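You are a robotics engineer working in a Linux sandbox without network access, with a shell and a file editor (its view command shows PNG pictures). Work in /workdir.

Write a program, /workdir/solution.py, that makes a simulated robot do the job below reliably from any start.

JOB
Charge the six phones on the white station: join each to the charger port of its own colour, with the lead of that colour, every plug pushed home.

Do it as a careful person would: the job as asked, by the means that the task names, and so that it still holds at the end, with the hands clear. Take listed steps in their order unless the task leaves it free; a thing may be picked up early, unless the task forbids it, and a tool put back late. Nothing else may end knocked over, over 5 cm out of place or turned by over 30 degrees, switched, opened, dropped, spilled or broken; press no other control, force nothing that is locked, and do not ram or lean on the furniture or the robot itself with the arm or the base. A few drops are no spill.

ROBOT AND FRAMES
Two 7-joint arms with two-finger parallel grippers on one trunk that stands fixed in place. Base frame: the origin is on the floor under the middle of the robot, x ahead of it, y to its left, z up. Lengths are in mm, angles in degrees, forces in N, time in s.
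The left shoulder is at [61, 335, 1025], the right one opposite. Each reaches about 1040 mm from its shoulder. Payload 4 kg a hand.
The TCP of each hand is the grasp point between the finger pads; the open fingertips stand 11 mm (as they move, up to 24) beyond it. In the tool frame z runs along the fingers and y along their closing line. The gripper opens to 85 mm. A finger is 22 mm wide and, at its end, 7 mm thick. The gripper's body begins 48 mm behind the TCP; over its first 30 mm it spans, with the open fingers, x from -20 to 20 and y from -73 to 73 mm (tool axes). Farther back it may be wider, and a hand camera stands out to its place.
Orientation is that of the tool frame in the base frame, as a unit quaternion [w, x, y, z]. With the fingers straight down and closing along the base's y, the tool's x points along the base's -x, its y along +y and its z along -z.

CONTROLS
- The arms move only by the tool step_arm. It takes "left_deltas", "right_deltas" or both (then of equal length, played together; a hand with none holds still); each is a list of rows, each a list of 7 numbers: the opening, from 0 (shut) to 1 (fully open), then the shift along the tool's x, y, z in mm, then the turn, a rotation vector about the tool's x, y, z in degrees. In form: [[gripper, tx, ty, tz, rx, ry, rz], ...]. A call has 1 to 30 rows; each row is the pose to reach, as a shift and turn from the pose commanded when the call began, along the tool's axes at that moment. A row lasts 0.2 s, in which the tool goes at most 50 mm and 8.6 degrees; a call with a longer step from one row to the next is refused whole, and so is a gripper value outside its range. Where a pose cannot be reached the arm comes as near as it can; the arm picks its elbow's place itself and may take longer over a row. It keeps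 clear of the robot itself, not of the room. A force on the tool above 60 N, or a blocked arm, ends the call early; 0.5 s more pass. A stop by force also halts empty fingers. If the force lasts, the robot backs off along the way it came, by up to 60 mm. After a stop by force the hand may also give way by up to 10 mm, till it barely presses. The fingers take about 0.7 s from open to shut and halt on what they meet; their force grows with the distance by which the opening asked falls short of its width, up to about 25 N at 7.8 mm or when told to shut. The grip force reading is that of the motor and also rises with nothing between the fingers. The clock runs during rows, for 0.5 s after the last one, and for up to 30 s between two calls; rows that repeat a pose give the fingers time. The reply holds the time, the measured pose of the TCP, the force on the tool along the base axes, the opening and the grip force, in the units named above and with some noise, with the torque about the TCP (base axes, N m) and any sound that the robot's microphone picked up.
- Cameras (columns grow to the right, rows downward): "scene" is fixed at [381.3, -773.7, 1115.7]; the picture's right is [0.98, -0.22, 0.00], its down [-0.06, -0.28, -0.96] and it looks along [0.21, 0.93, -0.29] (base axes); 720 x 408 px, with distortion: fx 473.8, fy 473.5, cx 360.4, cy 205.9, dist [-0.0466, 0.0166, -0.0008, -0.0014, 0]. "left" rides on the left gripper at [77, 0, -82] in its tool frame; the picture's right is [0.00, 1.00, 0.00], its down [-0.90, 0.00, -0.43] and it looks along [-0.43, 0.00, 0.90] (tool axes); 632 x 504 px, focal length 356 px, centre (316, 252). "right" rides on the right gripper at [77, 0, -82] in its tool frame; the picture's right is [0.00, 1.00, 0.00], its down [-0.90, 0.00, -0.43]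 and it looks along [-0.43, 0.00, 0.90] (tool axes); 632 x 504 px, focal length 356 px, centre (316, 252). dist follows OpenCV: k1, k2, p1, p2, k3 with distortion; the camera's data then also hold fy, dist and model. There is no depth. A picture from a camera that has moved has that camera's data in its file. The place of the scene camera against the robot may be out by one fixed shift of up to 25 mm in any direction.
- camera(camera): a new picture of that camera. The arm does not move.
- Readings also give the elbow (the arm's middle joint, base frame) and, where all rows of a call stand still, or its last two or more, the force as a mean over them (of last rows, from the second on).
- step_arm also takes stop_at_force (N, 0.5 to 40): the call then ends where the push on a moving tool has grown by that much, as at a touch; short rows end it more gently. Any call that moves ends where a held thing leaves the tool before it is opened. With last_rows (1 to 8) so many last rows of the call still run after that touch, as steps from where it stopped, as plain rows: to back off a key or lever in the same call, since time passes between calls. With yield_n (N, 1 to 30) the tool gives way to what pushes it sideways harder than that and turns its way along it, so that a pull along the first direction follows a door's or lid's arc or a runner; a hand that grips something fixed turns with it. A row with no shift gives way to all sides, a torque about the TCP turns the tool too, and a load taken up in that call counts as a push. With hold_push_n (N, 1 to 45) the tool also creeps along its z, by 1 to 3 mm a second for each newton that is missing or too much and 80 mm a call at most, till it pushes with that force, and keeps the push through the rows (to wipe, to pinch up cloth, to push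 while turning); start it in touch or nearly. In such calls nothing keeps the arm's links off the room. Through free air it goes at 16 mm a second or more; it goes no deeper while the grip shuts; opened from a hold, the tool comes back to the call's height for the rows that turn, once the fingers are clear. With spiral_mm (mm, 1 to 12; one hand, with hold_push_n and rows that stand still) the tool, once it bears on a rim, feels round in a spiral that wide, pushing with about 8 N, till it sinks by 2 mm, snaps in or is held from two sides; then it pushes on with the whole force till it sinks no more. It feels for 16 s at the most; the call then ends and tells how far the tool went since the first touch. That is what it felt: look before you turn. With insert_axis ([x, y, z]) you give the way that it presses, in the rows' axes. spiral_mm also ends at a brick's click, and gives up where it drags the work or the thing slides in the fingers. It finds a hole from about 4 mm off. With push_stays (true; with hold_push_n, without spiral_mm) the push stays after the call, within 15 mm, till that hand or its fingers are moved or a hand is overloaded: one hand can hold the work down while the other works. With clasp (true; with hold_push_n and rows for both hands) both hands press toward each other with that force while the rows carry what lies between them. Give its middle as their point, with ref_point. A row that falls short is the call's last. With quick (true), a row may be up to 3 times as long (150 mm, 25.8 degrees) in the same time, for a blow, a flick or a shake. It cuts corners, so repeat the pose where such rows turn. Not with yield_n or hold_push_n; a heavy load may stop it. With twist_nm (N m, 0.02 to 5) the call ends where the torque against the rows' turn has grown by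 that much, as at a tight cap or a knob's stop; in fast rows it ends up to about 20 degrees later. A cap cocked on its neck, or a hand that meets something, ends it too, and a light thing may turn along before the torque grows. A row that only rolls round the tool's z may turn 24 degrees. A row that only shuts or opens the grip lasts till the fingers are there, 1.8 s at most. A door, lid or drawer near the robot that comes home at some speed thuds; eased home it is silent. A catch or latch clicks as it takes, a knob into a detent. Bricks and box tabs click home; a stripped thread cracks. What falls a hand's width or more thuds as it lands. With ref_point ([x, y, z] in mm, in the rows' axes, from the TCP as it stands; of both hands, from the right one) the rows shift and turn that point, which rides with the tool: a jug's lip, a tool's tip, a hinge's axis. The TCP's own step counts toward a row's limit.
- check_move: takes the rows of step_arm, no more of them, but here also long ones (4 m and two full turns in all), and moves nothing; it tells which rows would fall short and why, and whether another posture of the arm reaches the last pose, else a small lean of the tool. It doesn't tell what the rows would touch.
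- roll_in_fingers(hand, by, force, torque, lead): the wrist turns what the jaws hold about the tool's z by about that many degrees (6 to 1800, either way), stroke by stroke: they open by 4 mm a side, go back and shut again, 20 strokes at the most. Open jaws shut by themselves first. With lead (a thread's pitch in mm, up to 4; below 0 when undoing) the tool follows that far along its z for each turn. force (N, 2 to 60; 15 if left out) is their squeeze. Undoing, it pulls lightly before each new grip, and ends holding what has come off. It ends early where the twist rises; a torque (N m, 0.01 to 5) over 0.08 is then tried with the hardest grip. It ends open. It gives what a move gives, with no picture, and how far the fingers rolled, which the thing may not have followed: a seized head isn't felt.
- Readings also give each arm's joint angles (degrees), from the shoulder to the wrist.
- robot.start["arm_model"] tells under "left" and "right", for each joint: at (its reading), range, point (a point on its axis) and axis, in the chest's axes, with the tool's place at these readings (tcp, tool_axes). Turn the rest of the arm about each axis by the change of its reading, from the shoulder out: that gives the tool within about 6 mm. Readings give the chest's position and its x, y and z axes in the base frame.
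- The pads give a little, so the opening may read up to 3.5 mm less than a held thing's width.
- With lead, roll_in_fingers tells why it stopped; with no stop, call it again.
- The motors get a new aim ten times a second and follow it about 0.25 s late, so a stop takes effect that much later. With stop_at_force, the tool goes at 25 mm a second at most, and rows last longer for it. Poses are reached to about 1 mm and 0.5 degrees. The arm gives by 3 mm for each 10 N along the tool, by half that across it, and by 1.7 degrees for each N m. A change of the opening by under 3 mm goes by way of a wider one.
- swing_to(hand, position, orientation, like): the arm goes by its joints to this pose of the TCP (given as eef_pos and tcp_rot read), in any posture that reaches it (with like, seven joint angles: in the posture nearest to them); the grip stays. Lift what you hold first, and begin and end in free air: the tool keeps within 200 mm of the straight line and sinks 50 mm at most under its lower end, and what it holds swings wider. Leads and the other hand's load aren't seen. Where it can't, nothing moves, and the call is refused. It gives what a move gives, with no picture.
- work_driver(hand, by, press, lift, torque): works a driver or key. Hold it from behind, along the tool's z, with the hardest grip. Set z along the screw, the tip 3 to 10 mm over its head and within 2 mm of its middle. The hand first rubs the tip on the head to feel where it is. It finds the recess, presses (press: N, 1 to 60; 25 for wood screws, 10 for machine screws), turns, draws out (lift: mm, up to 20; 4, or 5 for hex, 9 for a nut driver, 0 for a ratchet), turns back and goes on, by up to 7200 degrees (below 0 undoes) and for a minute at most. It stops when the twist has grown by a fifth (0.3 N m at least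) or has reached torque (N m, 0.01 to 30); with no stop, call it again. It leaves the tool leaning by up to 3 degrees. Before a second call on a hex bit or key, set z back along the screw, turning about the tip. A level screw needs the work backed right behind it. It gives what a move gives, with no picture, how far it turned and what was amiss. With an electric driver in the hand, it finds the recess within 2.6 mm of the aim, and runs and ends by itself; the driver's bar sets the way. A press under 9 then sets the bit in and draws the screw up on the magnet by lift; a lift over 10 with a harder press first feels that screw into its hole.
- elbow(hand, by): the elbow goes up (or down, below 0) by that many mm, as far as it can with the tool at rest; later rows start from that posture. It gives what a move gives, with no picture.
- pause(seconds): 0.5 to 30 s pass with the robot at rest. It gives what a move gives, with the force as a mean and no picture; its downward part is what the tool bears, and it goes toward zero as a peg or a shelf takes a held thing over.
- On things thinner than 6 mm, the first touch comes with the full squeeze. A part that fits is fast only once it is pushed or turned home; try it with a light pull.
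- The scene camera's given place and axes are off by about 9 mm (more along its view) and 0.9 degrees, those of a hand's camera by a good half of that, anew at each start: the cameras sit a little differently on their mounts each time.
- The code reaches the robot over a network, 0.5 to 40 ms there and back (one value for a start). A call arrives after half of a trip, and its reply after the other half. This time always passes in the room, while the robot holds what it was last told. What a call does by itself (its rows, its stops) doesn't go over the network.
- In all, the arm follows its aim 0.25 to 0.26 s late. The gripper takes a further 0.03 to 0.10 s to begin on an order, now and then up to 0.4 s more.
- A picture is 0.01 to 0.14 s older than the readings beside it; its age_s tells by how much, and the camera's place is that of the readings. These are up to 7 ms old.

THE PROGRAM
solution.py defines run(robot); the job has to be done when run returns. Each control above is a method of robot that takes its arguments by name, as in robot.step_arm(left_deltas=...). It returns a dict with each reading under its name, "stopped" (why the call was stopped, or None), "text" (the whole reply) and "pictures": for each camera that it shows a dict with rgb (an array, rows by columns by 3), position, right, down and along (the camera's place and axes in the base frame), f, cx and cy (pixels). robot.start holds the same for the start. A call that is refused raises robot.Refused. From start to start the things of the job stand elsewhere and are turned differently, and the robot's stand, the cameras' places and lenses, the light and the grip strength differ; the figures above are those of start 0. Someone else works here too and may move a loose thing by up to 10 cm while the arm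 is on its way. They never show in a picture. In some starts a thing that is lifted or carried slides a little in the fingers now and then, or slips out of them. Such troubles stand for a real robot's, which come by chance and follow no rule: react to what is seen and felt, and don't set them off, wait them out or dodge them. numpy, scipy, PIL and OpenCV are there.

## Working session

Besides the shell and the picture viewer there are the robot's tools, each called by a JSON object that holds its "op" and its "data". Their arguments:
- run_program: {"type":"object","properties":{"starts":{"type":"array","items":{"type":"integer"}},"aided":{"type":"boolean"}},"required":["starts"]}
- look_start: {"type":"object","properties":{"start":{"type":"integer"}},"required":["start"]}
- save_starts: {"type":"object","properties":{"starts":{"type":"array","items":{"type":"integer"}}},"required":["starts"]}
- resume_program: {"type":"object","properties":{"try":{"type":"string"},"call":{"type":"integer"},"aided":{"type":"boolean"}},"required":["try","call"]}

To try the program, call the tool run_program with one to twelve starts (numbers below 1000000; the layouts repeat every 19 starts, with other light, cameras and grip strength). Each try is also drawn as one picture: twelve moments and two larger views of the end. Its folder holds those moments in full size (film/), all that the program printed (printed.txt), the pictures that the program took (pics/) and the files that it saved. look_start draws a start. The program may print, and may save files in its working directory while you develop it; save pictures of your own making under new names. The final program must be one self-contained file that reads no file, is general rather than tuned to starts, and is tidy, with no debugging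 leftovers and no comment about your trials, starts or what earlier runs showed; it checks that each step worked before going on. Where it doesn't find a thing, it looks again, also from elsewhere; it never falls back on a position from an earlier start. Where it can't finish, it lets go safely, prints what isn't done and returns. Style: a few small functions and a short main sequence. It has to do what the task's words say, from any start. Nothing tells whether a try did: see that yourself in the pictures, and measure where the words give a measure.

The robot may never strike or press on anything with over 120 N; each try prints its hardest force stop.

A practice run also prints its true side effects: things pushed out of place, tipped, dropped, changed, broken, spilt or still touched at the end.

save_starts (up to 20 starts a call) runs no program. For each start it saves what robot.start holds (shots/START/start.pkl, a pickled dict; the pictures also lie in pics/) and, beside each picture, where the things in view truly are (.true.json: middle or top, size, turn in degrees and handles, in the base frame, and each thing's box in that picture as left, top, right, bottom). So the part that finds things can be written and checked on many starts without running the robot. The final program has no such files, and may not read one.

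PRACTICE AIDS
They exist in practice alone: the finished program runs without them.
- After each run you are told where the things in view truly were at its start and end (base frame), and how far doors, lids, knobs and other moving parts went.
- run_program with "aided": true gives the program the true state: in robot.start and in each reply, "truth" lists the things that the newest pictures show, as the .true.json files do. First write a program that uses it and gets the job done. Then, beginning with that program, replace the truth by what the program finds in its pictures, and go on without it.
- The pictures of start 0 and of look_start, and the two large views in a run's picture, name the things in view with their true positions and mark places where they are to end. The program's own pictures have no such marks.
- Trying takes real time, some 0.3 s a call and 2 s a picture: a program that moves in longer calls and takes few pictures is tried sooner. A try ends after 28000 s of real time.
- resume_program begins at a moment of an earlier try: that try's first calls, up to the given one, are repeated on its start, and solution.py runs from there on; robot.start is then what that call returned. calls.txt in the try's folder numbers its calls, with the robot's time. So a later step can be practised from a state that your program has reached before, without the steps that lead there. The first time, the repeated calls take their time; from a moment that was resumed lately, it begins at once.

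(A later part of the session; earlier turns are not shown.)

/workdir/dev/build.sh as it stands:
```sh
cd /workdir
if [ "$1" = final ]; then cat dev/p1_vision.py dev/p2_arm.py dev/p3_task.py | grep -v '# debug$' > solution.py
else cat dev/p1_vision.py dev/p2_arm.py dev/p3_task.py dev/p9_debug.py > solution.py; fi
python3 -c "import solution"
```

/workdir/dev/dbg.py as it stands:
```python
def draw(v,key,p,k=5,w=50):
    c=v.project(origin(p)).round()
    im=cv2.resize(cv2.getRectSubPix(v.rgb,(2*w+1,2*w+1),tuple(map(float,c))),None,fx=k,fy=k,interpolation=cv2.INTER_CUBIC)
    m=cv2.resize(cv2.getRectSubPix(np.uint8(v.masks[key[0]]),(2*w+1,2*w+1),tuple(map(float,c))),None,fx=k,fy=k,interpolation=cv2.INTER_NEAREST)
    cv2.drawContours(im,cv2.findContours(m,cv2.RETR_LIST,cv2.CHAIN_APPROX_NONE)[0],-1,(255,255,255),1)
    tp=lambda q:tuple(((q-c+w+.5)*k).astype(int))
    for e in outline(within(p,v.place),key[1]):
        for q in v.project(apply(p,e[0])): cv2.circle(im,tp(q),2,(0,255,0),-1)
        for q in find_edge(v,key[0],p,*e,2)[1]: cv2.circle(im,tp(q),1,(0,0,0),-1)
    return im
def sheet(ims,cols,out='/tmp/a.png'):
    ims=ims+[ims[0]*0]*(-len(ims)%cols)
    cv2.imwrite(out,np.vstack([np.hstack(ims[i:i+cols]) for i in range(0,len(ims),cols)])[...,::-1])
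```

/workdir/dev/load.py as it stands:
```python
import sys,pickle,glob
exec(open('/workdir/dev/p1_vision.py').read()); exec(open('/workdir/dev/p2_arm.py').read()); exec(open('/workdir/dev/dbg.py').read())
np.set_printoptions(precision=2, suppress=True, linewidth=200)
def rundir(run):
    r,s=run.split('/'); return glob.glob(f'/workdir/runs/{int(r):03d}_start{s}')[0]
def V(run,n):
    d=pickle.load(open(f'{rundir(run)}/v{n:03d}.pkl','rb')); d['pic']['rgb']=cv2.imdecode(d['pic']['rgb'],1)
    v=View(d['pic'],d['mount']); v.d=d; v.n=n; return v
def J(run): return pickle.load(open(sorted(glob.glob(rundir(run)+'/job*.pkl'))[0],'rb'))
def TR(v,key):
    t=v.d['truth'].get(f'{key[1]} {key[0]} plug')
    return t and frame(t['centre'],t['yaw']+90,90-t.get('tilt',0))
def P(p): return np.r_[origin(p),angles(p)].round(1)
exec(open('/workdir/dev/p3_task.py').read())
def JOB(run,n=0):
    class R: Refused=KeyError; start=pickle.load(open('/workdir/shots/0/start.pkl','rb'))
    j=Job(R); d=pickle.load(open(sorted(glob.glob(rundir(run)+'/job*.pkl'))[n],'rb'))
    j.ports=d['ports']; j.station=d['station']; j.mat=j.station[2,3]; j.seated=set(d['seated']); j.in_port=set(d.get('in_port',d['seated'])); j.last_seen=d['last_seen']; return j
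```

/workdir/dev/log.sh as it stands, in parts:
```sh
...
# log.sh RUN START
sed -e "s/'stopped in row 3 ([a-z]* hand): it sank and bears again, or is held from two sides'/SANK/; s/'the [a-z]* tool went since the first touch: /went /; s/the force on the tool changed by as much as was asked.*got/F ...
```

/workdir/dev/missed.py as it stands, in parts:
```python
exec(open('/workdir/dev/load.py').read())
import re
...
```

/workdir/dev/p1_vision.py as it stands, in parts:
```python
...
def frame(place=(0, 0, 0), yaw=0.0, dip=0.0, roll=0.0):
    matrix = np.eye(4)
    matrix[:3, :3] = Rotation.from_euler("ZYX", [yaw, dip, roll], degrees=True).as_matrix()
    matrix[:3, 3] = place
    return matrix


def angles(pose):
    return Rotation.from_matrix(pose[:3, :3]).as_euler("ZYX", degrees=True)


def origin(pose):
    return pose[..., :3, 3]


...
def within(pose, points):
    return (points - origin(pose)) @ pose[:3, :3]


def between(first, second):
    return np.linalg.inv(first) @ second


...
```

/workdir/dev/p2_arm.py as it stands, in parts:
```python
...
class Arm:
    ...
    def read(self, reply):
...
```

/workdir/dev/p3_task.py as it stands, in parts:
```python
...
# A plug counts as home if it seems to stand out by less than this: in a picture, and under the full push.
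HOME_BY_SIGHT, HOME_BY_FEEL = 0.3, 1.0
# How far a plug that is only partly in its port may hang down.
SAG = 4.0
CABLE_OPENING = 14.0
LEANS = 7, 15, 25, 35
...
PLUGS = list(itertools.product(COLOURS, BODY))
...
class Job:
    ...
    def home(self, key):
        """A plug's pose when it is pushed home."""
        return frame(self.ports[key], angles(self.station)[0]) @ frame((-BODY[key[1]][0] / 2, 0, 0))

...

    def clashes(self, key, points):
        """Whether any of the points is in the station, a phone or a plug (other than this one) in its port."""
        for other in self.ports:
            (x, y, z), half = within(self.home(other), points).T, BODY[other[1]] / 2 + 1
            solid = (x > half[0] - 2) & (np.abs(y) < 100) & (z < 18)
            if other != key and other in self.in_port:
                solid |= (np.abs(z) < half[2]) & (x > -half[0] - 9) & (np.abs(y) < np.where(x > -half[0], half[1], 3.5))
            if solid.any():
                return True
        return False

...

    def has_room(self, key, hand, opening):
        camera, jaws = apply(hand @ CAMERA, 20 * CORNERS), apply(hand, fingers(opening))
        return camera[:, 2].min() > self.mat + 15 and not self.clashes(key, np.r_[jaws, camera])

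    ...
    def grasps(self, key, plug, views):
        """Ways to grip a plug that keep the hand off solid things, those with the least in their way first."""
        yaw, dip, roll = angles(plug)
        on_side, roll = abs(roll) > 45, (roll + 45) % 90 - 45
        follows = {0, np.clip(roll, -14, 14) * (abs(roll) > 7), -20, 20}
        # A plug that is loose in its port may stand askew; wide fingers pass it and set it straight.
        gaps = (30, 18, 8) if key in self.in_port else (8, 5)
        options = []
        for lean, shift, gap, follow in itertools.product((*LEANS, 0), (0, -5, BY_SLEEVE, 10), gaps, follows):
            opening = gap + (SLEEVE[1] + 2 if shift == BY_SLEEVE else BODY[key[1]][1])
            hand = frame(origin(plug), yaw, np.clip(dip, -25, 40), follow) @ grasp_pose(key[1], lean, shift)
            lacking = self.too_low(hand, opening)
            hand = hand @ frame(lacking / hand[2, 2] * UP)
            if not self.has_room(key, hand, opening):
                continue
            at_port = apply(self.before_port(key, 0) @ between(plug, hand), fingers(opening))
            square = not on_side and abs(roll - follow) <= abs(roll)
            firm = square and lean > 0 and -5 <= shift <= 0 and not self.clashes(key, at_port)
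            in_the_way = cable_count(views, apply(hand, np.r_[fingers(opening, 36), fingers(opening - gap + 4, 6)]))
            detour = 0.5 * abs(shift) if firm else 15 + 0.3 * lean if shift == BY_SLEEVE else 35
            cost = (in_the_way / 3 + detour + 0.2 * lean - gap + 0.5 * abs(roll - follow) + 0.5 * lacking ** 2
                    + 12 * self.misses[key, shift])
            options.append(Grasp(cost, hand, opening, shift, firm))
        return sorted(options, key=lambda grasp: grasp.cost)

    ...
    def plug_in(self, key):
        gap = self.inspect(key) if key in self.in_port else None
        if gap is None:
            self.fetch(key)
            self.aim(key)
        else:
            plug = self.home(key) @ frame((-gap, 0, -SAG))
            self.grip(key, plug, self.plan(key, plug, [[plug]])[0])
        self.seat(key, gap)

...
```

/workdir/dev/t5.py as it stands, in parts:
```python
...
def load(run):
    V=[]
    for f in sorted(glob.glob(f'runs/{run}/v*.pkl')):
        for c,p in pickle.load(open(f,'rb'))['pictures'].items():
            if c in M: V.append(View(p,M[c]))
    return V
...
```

```bash
cd /workdir; cat > /tmp/e.py <<'E'
def sub(f,a,b):
    s=open(f).read(); assert s.count(a)==1,(a,s.count(a)); open(f,'w').write(s.replace(a,b))
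T='/workdir/dev/p3_task.py'
sub(T,"HOME_BY_SIGHT, HOME_BY_FEEL = 0.3, 1.0","HOME_BY_SIGHT, HOME_BY_FEEL = 0.5, 1.0")
sub(T,"""# How far a plug that is only partly in its port may hang down.
SAG = 4.0
""","""# A plug that stands out of its port by more than LOOSE_FROM may stand askew and hang down by SAG.
LOOSE_FROM, SAG = 3.0, 4.0
""")
sub(T,'''    def clashes(self, key, points):
        """Whether any of the points is in the station, a phone or a plug (other than this one) in its port."""
''','''    def clashes(self, key, points, tail=9):
        """Whether any point is in the station, a phone, or another plug in its port and that much of its lead."""
''')
sub(T,"""                solid |= (np.abs(z) < half[2]) & (x > -half[0] - 9) & (np.abs(y) < np.where(x > -half[0], half[1], 3.5))
""","""                beside = np.abs(y) >= np.where(x > -half[0], half[1], 3.5)
                solid |= (np.abs(z) < half[2]) & (x > -half[0] - tail) & ~beside
""")
sub(T,"""    def has_room(self, key, hand, opening):""","""    def has_room(self, key, hand, opening, tail=9):""")
sub(T,"""not self.clashes(key, np.r_[jaws, camera])""","""not self.clashes(key, np.r_[jaws, camera], tail)""")
sub(T,"""        # A plug that is loose in its port may stand askew; wide fingers pass it and set it straight.
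        gaps = (30, 18, 8) if key in self.in_port else (8, 5)
""","""        # Wide fingers pass a plug that is askew in its port and set it straight.
        askew = key in self.in_port and -within(self.home(key), origin(plug))[0] > LOOSE_FROM
        gaps = (30, 18, 8) if askew else (8, 5)
""")
sub(T,"""            if not self.has_room(key, hand, opening):
""","""            if not self.has_room(key, hand, opening, tail=max(9, gap)):
""")
sub(T,"frame((-gap, 0, -SAG))","frame((-gap, 0, -SAG * (gap > LOOSE_FROM)))")
E
python3 /tmp/e.py; sed -n '/def inspect/,/return gap/p' dev/p3_task.py; cat > /tmp/t.py <<'E'
exec(open('/workdir/dev/load.py').read())
j=JOB('25/218'); j.in_port=set(PLUGS)
for key in PLUGS:
  out=[]
  for gap in (1,6):
    plug=j.home(key)@frame((-gap,0,-SAG*(gap>LOOSE_FROM)))
    g=[g for g in j.grasps(key,plug,()) if g.firm]
    out.append([(g.opening,g.shift,int(round(angles(between(plug,g.hand))[1]))) for g in g[:3]])
  print(key,str(out).replace('np.float64',''))
E
python3 /tmp/t.py
```

```text
    def inspect(self, key):
        """How far a plug stands out of its port; None if it isn't there. Keeps in_port and seated up to date."""
        gaps = []
        for yaw in (0, 25, -25):
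            view = self.look_from([facing(origin(self.home(key)), 170, yaw, lean) for lean in (5, 15, 25)])
            if view and (gap := standing_out(view, key, self.home(key))) is not None:
                gaps.append(gap)
                if max(gaps) < HOME_BY_SIGHT:
                    break
        gap = statistics.median_low(gaps) if gaps else None
        print('  inspect', key, gap and round(gap, 1))  # debug
        if gap is None:
            self.in_port.discard(key)
            self.doubted.add(key)
        if gap is None or gap > HOME_BY_SIGHT:
            self.seated.discard(key)
        return gap
('red', 'large') [[((24.0), 0, -15), ((24.0), -5, -7), ((24.0), 0, -25)], [((46.0), -5, -35), ((34.0), 0, -25), ((34.0), -5, -15)]]
('red', 'small') [[((20.5), 0, -7), ((20.5), 0, -15), ((20.5), -5, -7)], [((42.5), 0, -7), ((42.5), 0, -15), ((42.5), -5, -7)]]
('orange', 'large') [[((24.0), 0, -15), ((24.0), -5, -7), ((24.0), 0, -25)], [((46.0), -5, -35), ((34.0), 0, -25), ((34.0), -5, -15)]]
('orange', 'small') [[((20.5), 0, -7), ((20.5), 0, -15), ((20.5), -5, -7)], [((42.5), 0, -7), ((42.5), 0, -15), ((42.5), -5, -7)]]
('yellow', 'large') [[((24.0), 0, -7), ((24.0), 0, -15), ((24.0), -5, -7)], [((46.0), -5, -35), ((34.0), 0, -15), ((34.0), -5, -7)]]
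('yellow', 'small') [[((20.5), 0, -7), ((20.5), 0, -15), ((20.5), -5, -7)], [((42.5), 0, -7), ((42.5), 0, -15), ((42.5), -5, -7)]]
('blue', 'large') [[((24.0), 0, -15), ((24.0), -5, -7), ((24.0), 0, -25)], [((46.0), 0, -7), ((46.0), 0, -15), ((46.0), -5, -7)]]
('blue', 'small') [[((20.5), 0, -7), ((20.5), 0, -15), ((20.5), -5, -7)], [((42.5), 0, -7), ((42.5), 0, -15), ((42.5), -5, -7)]]
('purple', 'large') [[((24.0), 0, -7), ((24.0), 0, -15), ((24.0), -5, -7)], [((46.0), -5, -35), ((34.0), 0, -15), ((34.0), -5, -7)]]
('purple', 'small') [[((20.5), 0, -7), ((20.5), 0, -15), ((20.5), -5, -7)], [((42.5), 0, -7), ((42.5), 0, -15), ((42.5), -5, -7)]]
('pink', 'large') [[((24.0), 0, -15), ((24.0), -5, -7), ((24.0), 0, -25)], [((46.0), 0, -7), ((46.0), 0, -15), ((46.0), -5, -7)]]
('pink', 'small') [[((20.5), 0, -7), ((20.5), 0, -15), ((20.5), -5, -7)], [((42.5), 0, -7), ((42.5), 0, -15), ((42.5), -5, -7)]]
```

```bash
cd /workdir; for p in 1_vision 2_arm 3_task; do cp dev/p$p.py dev/p${p%%_*}_v27.py; done; sh dev/build.sh final; wc -l solution.py; awk 'length>120' solution.py; grep -n -i "debug\|truth\|pickle\|open(\|trial\|start [0-9]" solution.py; python3 -m pyflakes solution.py 2>/dev/null; sed -n 1,84p solution.py; sed -n 142,480p solution.py
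```

```text
1230 solution.py
"""Joins six phones to the charger ports of their colours with the leads of those colours.

Lengths are in mm, angles in degrees. Frames are 4 x 4 matrices in the base frame. A plug's frame
lies in the middle of its coloured body, with x toward its metal shell and y across its width.
"""
import collections
import contextlib
import functools
import itertools
import statistics

import cv2
import numpy as np
from scipy import ndimage
from scipy.optimize import least_squares
from scipy.spatial import cKDTree
from scipy.spatial.transform import Rotation
from scipy.special import ndtr
from scipy.stats import theilslopes

# Lowest and highest hue, lowest and highest saturation.
COLOURS = {"red": (351, 373, 0.45, 1), "orange": (13, 37, 0.4, 1), "yellow": (37, 66, 0.33, 1),
           "blue": (200, 243, 0.45, 1), "purple": (246, 300, 0.36, 1), "pink": (305, 355, 0.19, 0.7)}
# Large plugs fit the charger and small ones the phones.
BODY = {"large": np.array([26.0, 16.0, 8.0]), "small": np.array([22.0, 12.5, 7.0])}
SHELL = {"large": 10.0, "small": 7.0}
SLEEVE = np.array([12.0, 4.6, 4.6])
CABLE_LENGTH, CABLE_STEP = 270.0, 6.0
SLOT = {"large": np.array([13.1, 5.3]), "small": np.array([9.5, 3.6])}
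RIM, ROUNDING = 0.7, 1.5
CHARGER_PORT_HEIGHT = 20.6
# About how far behind and above the charger's row of ports each kind of port lies.
ROW_OFFSET = {"large": (0, 0, 0), "small": (23, 0, 35)}
UP = np.array([0.0, 0.0, 1.0])
CORNERS = np.array(list(itertools.product((-1, 1), repeat=3)))


class Setback(Exception):
    """A step didn't work out and may be tried again."""


# ---------------------------------------------------------------- geometry

def unit(v):
    return v / np.linalg.norm(v, axis=-1, keepdims=True)


def distance(first, second):
    return np.linalg.norm(first - second, axis=-1)


def frame(place=(0, 0, 0), yaw=0.0, dip=0.0, roll=0.0):
    matrix = np.eye(4)
    matrix[:3, :3] = Rotation.from_euler("ZYX", [yaw, dip, roll], degrees=True).as_matrix()
    matrix[:3, 3] = place
    return matrix


def angles(pose):
    return Rotation.from_matrix(pose[:3, :3]).as_euler("ZYX", degrees=True)


def origin(pose):
    return pose[..., :3, 3]


def apply(pose, points):
    return np.asarray(points) @ pose[:3, :3].T + origin(pose)


def within(pose, points):
    return (points - origin(pose)) @ pose[:3, :3]


def between(first, second):
    return np.linalg.inv(first) @ second


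def meet(places, rays):
    """The point nearest to all the rays."""
    across = np.eye(3) - rays[:, :, None] * rays[:, None, :]
    return np.linalg.lstsq(across.sum(0), np.einsum("nij,nj->i", across, places), rcond=None)[0]



# ---------------------------------------------------------------- finding the ports

def find_slots(view):
    """Dark slots with one colour beyond both ends, as (colour, pixel, length in pixels)."""
    closed = cv2.morphologyEx(view.value, cv2.MORPH_CLOSE, np.ones((21, 21), np.uint8))
    labels, _ = ndimage.label(view.value < 0.5 * closed, np.ones((3, 3)))
    slots = []
    for index, box in enumerate(ndimage.find_objects(labels), 1):
        pixels = np.argwhere(labels[box] == index)[:, ::-1] + [box[1].start, box[0].start]
        if not 8 <= len(pixels) <= 900:
            continue
        spread, axes = np.linalg.eigh(np.cov(pixels.T))
        width, length = np.sqrt(12 * spread + 1)
        if len(pixels) < 0.75 * width * length or length < 1.3 * width:
            continue
        beyond = np.array([0.65, 0.8, 0.95]) * length + 2
        ends = pixels.mean(0) + np.outer(np.r_[beyond, -beyond], axes[:, 1])
        slots += [(colour, pixels.mean(0), length) for colour, mask in view.masks.items()
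                  if sample(mask, ends).mean() > 0.75]
    return slots


def locate_slots(views, colour):
    """The points on which sightings of that colour's slots agree, the best supported first."""
    slots = [(view.place, view.rays(pixel), length / view.f)
             for view in views for own, pixel, length in view.slots if own == colour]
    if not slots:
        return []
    places, rays, lengths = map(np.array, zip(*slots))
    options = []
    for pair in map(list, itertools.combinations(range(len(rays)), 2)):
        if rays[pair[0]] @ rays[pair[1]] < 0.98:
            offsets = meet(places[pair], rays[pair]) - places
            miss = np.linalg.norm(np.cross(offsets, rays), axis=1)
            size = lengths * np.sum(offsets * rays, 1)
            agree = (miss < 12) & (size > 5) & (size < 19)
            if agree[pair].all():
                options.append((np.sum(15 - miss[agree]), agree))
    points, used = [], np.zeros(len(rays), bool)
    for _, agree in sorted(options, key=lambda option: -option[0]):
        if not (agree & used).any():
            points.append(meet(places[agree], rays[agree]))
            used |= agree
    return points[:5]


def row_frame(places):
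    """Amid a level row of places, with y along it and x away from the robot."""
    middle = np.mean(places, 0)
    normal = np.linalg.svd((places - middle)[:, :2])[2][1]
    return frame(middle, (np.degrees(np.arctan2(normal[1], normal[0])) + 90) % 180 - 90)


def rough_ports(views):
    """Places of the ports by (colour, kind): the most slots that line up in the station's two rows."""
    slots = [(colour, place) for colour in COLOURS for place in reversed(locate_slots(views, colour))]
    rows = [row_frame([first, second]) for (_, first), (_, second) in itertools.combinations(slots, 2)
            if abs(first[2] - second[2]) < 12 and 100 < distance(first, second) < 400]
    return max(({(colour, kind): place for (colour, place), kind in itertools.product(slots, BODY)
                 if (np.abs(within(row, place) - ROW_OFFSET[kind]) < [20, 360, 12]).all()} for row in rows),
               key=len, default={})


def station_frame(ports):
    """On the mat under the middle of the charger's ports, with x into the station."""
    row = [place for (_, kind), place in ports.items() if kind == "large"]
    if len(row) < 2:
        raise Setback("the charger isn't in sight")
    return row_frame(row) @ frame(-CHARGER_PORT_HEIGHT * UP)


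def exact_slot(view, pixel, port, kind, station):
    """The pixel of a slot's middle, from fitting a dark slot with a bright rim; None if that doesn't fit."""
    inward, face = station[:3, 0], station[:3, 1:3]
    middle = view.on_plane(pixel, port, inward)
    grid = np.round(pixel) + np.mgrid[-35:36, -30:31].reshape(2, -1).T
    flat = (view.on_plane(grid, port, inward) - middle) @ face
    pixel_size = np.linalg.norm((view.on_plane(pixel + np.eye(2), port, inward) - middle) @ face, axis=0)
    half = SLOT[kind] / 2
    near = (np.abs(flat) < half + RIM + [2.5, 1.2]).all(1)
    grid, flat = grid[near].astype(int), flat[near]
    if len(grid) < 40 or grid.min() < 0 or (grid.max(0) >= view.rgb.shape[1::-1]).any():
        return None
    seen = view.rgb[grid[:, 1], grid[:, 0]].astype(float)

    def misfit(x):
        off, blur = flat - x[:2], x[2] * pixel_size
        inner, outer = [(ndtr((h - off) / blur) - ndtr((-h - off) / blur)).prod(1) for h in (half, half + RIM)]
        parts = np.column_stack([inner, outer - inner, 1 - outer, (1 - outer) * off[:, 1]])
        return (parts @ np.linalg.lstsq(parts, seen, rcond=None)[0] - seen).ravel()

    fit = least_squares(misfit, [0, 0, 0.8], max_nfev=30)
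    if np.sum(fit.fun ** 2) > 0.3 * np.sum((seen - seen.mean(0)) ** 2) or np.abs(fit.x[:2]).max() > 2:
        return None
    return view.project(middle + face @ fit.x[:2])


def sight_ports(views, ports):
    """Where the views show the ports, as (view, (colour, kind), pixel)."""
    station, sightings = station_frame(ports), []
    for view in views:
        for (colour, pixel, _), kind in itertools.product(view.slots, BODY):
            port = ports.get((colour, kind))
            if port is not None and np.linalg.norm(np.cross(port - view.place, view.rays(pixel))) < 12:
                sightings.append((view, (colour, kind), exact_slot(view, pixel, port, kind, station)))
    return [sighting for sighting in sightings if sighting[2] is not None]


def adjust(sightings, ports, mounts):
    """Fits the ports' places and the cameras' mounts, in place; returns the median error in pixels."""
    rough = np.ravel(list(ports.values()))

    def misfit(x):
        offsets, places = x[:6 * len(mounts)].reshape(-1, 6), x[6 * len(mounts):]
        for mount, offset in zip(mounts, offsets):
            mount[:] = frame(offset[:3], *offset[3:])
        ports.update(zip(ports, places.reshape(-1, 3).copy()))
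        errors = [view.project(ports[key]) - pixel for view, key, pixel in sightings]
        return np.concatenate([*errors, *offsets * np.repeat([0.02, 0.2], 3), 0.002 * (places - rough)])

    x = np.concatenate([np.r_[origin(mount), angles(mount)] for mount in mounts] + [rough])
    x = least_squares(misfit, x, loss="soft_l1", f_scale=2).x
    x = least_squares(misfit, x, loss="cauchy", f_scale=0.4).x
    return np.median(np.abs(misfit(x)[:2 * len(sightings)]))


# ---------------------------------------------------------------- finding the plugs

def find_lumps(view, colour, height):
    """Pixels amid patches of that colour that, lying at that height, would be about as thick as a plug."""
    mask, bridged = [cv2.morphologyEx(np.uint8(view.masks[colour]), cv2.MORPH_CLOSE, np.ones((size, size), np.uint8))
                     for size in (3, 13)]
    mask |= bridged & ndimage.binary_dilation(view.others(colour))
    rays = view.rays(np.indices(mask.shape)[::-1].transpose(1, 2, 0))
    depth = (view.place[2] - height) / np.maximum(-rays[..., 2], 0.05) * (rays @ view.pose[:3, 2])
    radius = cv2.distanceTransform(mask, cv2.DIST_L2, 5) * depth / view.f
    lumps = []
    for least in (3.1, 5):
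        labels, _ = ndimage.label((radius > least) & (rays[..., 2] < -0.35))
        for index, box in enumerate(ndimage.find_objects(labels), 1):
            own = labels[box] == index
            if 8 < np.sum((depth[box][own] / view.f) ** 2) < 600:
                lump = np.add(ndimage.center_of_mass((radius[box] - least) * own)[::-1], [box[1].start, box[0].start])
                if all(distance(lump, other) > 6 for other in lumps):
                    lumps.append(lump)
    return lumps


def overlap(view, key, poses):
    """For each of these nearby poses, how well a plug's outline covers its colour in the view, from 0 to 1."""
    colour, kind = key
    middle = origin(poses).mean(0)
    scale = view.f / np.linalg.norm(middle - view.place)
    pixels = view.project(middle) + np.mgrid[-28:28:1.2, -28:28:1.2].reshape(2, -1).T * scale
    coloured, hidden = [sample(mask, pixels) > 0.5 for mask in (view.masks[colour], view.others(colour))]
    inverse = np.float32(1 / (view.rays(pixels) @ poses[:, :3, :3] + 1e-9))
    eyes = np.float32(np.einsum("ni,nij->nj", view.place - origin(poses), poses[:, :3, :3]))[:, None]

    def hits(size, back=0.0):
        centre, half = (np.float32([-back, 0, 0]) - eyes) * inverse, np.float32(size / 2) * np.abs(inverse)
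        return (centre - half).max(2) < (centre + half).min(2)

    plug = hits(BODY[kind] - 0.4) | hits(SLEEVE, (BODY[kind][0] + SLEEVE[0]) / 2)
    either = (plug | coloured & hits(BODY[kind] + 10)) @ (1 - 0.7 * hidden)
    return np.sum(plug & coloured, 1) / np.maximum(either, 1)


def outline(eye, kind):
    """The edges that bound a plug's body as seen from there, as (points, normal) in its frame."""
    core = BODY[kind] / 2 - ROUNDING
    sleeve = np.outer(np.linspace(0, SLEEVE[0], 7) + BODY[kind][0] / 2, [-1, 0, 0])
    for axis, count in zip(np.eye(3), (13, 13, 3)):
        for corner in CORNERS[CORNERS @ axis > 0] - axis:
            normal = unit(np.cross(eye - corner * core, axis))
            normal *= np.sign(normal @ corner)
            if (normal * corner >= 0).all():
                points = (corner + np.outer(np.linspace(-1, 1, count), axis)) * core + ROUNDING * normal
                clear = np.linalg.norm(np.cross(sleeve[:, None] - eye, unit(points - eye)), axis=2).min(0) > 3.8
                if clear.any():
                    yield points[clear], normal


def find_edge(view, colour, pose, points, normal, reach):
    """Pairs an edge's points with the colour's end within reach, as (points, pixels, outward directions)."""
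    pixels = view.project(apply(pose, points))
    outward = view.project(apply(pose, points + normal)) - pixels
    span = max(3.0, reach * np.linalg.norm(outward, axis=1).mean())
    outward, steps = unit(outward), np.arange(-span, span, 0.125)
    lines = pixels[:, None] + steps[:, None] * outward[:, None]
    drop = -ndimage.gaussian_filter1d(view.tint(colour, lines), 7, order=1, mode="nearest")
    drop *= sample(view.masks[colour], lines - 2.5 * outward[:, None]) > 0.5
    best = drop.argmax(1)
    good = (drop.max(1) > 0.004) & (best > 0) & (best < len(steps) - 1)
    return points[good], (pixels + steps[best, None] * outward)[good], outward[good]


def fit_plug(views, key, start, leeway):
    """Fits a plug's outline to the views; leeway is how far x, y, z, yaw, dip and roll may be off.

    Blur and shade shift each edge a little as a whole, so an edge's slant counts more than its place.
    """
    def moved(x):
        return start @ frame(x[:3], *x[3:6])

    def misfit(x, edges):
        pose, shifts = moved(x), x[6:]
        errors = [3 * (np.sum((view.project(apply(pose, points)) - pixels) * outward, 1) + shift)
                  for shift, (view, points, pixels, outward) in zip(shifts, edges)]
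        errors = np.concatenate(errors + [2 * shifts])
        return np.r_[2 * np.sign(errors) * np.sqrt(np.log1p(errors ** 2 / 4)), x[:6] / leeway]

    x = np.zeros(6)
    for reach in (4, 2, 1):
        pose = moved(x)
        edges = [(view, *find_edge(view, key[0], pose, *edge, reach))
                 for view in views for edge in outline(within(pose, view.place), key[1])]
        x = least_squares(misfit, np.r_[x, np.zeros(len(edges))], args=(edges,), ftol=1e-3).x[:6]
    return moved(x)


def likeness(views, key, pose, mat):
    """How well a pose of a plug fits the views, from 0 to 1; it loses by being tilted or sunk into the mat."""
    lowest = apply(pose, CORNERS * (BODY[key[1]] / 2 - ROUNDING))[:, 2].min() - ROUNDING
    return (np.mean([overlap(view, key, pose[None]) for view in views])
            - 0.02 * max(0, mat - lowest) - 0.03 * np.linalg.norm(pose[:2, 2]))


def best_plug(views, key, mat, places, tilts, leeway):
    """The (likeness, pose) of the plug that fits best, starting from these places and these (dip, roll)."""
    best = (0.0, None)
    turns = np.array([[frame((0, 0, 0), yaw, *tilt) for yaw in range(0, 360, 15)] for tilt in [(0, 0), *tilts]])
    for place in places:
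        poses = frame(place) @ turns.reshape(-1, 4, 4)
        scores = np.mean([overlap(view, key, poses) for view in views], 0)
        for index in {*np.argsort(-scores)[:3], scores[:turns.shape[1]].argmax()}:
            pose = fit_plug(views, key, poses[index], leeway)
            score = likeness(views, key, pose, mat)
            if score > best[0]:
                best = (score, pose if pose[2, 2] > 0 else pose @ frame(roll=180))
    return best


def spot_plugs(view, key, mat, may_lie):
    """Rough (likeness, pose) of all that could be this plug lying flat where may_lie allows, the best first."""
    height = mat + BODY[key[1]][2] / 2
    places = [view.on_plane(pixel, height * UP) for pixel in find_lumps(view, key[0], height)]
    fits = [best_plug([view], key, mat, [place], [], [9, 9, 0.01, 20, 0.01, 0.01]) for place in filter(may_lie, places)]
    return sorted((fit for fit in fits if fit[0] > 0.35), key=lambda fit: -fit[0])


def measure_plug(views, key, mat, near, radius):
    """A plug's (likeness, pose) from two or more views, however it lies."""
    places = []
    for pair in itertools.combinations(views, 2):
        eyes = np.array([view.place for view in pair])
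        lumps = [[view.rays(pixel) for pixel in find_lumps(view, key[0], near[2])] for view in pair]
        for rays in map(np.array, itertools.product(*lumps)):
            place = meet(eyes, rays)
            if (distance(place, near) < radius and np.abs(np.cross(place - eyes, rays)).max() < 4
                    and all(distance(place, other) > 3 for other in places)):
                places.append(place)
    tilts = filter(any, itertools.product((-20, 0, 20, 45, 70), (-40, 0, 40, 90)))
    return best_plug(views, key, mat, places, tilts, [9, 9, 9, 20, 20, 20])


def edge_offsets(view, key, pose, end, offsets):
    """Where, among these offsets from inside outward, points across a plug's front (1) or rear (-1) edge show."""
    colour, kind = key
    half = BODY[kind] / 2 - 0.4
    across = np.outer([-1, 1], np.linspace(1, 3.5, 4) if end > 0 else np.linspace(3.6, half[1] - 1.4, 4))
    across = np.outer(across, [0, 1, 0])
    pixels = view.project(apply(pose, half * [end, 0, end] + across[:, None] + offsets))
    drop = -ndimage.gaussian_filter1d(view.tint(colour, pixels), 8, order=1)
    steep = (drop == ndimage.maximum_filter1d(drop, 21)) & (drop > 0.4 * drop.max(1, keepdims=True))
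    return across + offsets[steep.argmax(1)]


def check_hold(view, key, pose):
    """The small shift and roll of a held plug from where it is thought to be."""
    front = edge_offsets(view, key, pose, 1, np.outer(np.arange(-6, 6, 0.05), UP))
    rear = np.median(edge_offsets(view, key, pose, -1, np.outer(np.arange(6, -15, -0.05), UP))[:, 2])
    rise = min(np.median(front[:, 2]), rear)
    slope = theilslopes(front[:, 2], front[:, 1])[0]
    roll, straight = np.degrees(np.arctan(slope)), np.std(front[:, 2] - slope * front[:, 1]) < 0.4
    if max(abs(rise), abs(rear) - 1) > 4:
        raise Setback("it has slid in the fingers")
    return frame(0.6 * rise * UP, roll=roll if straight and 5 < abs(roll) < 30 else 0)


def standing_out(view, key, home):
    """How far a plug stands out from its pushed-home pose, also with a phone that has slid; None if it isn't there."""
    top = np.mgrid[-0.45:-0.05:5j, -0.35:0.35:5j, 0.5:0.5:1j].reshape(3, -1).T
    patches = (top + np.outer([1.1, 0, -1.1], [0, 1, 0])[:, None]) * BODY[key[1]]
    for slid in range(0, 70, 5):
        pose = home @ frame((-slid, 0, 0))
        left, middle, right = sample(view.masks[key[0]], view.project(apply(pose, patches))).mean(1)
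        if min(left, right) < 0.4:
            break
    if middle < max(0.3, min(left, right) + 0.15):
        return None
    # The plug may sit a little to one side: it is where its rear edge shows straightest.
    outward, readings = np.outer(np.arange(-5, 45, 0.05), [-1, 0, 0]), []
    for aside in np.linspace(-6, 6, 9):
        edge = -edge_offsets(view, key, pose @ frame((0, aside, 0)), -1, outward)[:, 0]
        gap = np.median(edge)
        readings.append((np.minimum(np.abs(edge - gap), 3).mean() + 0.05 * (abs(gap) + abs(aside)), gap))
    return slid + min(readings)[1]


def clearance(view, colour, spots):
    """How far these spots on the mat are from anything of another colour; 0 where they are out of sight."""
    others = ndimage.binary_opening(view.others(colour), np.ones((2, 2)))
    things = view.on_plane(np.argwhere(others)[::3, ::-1], spots.reshape(-1, 3)[0] + 4 * UP)
    return np.minimum(cKDTree(things).query(spots)[0], 40) * view.shows(spots)


def cable_count(views, points):
    """How many of the points show one and the same colour in all the views."""
    pixels = [view.project(points) for view in views]
    return sum(np.all([sample(view.masks[colour], own) > 0.5 for view, own in zip(views, pixels)], 0).sum()
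               for colour in COLOURS) if views else 0


def follow_cable(views, colour, plug, mat):
    """Poses along the cable from this plug on, with x onward, as far as the views show it above the mat."""
    bends = np.mgrid[-42:43:6, -30:31:6].reshape(2, -1).T
    turns = np.array([frame((0, 0, 0), *bend) for bend in bends])
    trail = [plug @ frame((-25, 0, 0), 180)]
    while len(trail) * CABLE_STEP < CABLE_LENGTH:
        options = trail[-1] @ turns
        ahead = origin(options) + np.multiply.outer(np.arange(4, 17, 2), options[:, :3, 0])
        shown = np.array([view.shows(ahead) & (ahead[..., 2] > mat - 2) for view in views])
        coloured = shown * [sample(view.masks[colour], view.project(ahead)) for view in views]
        votes = np.mean(coloured.sum(0) / np.maximum(shown.sum(0), 3), 0) - 0.002 * np.hypot(*bends.T)
        if votes.max() < 0.5:
            break
        trail.append(options[votes.argmax()] @ frame((CABLE_STEP, 0, 0)))
    return trail
```

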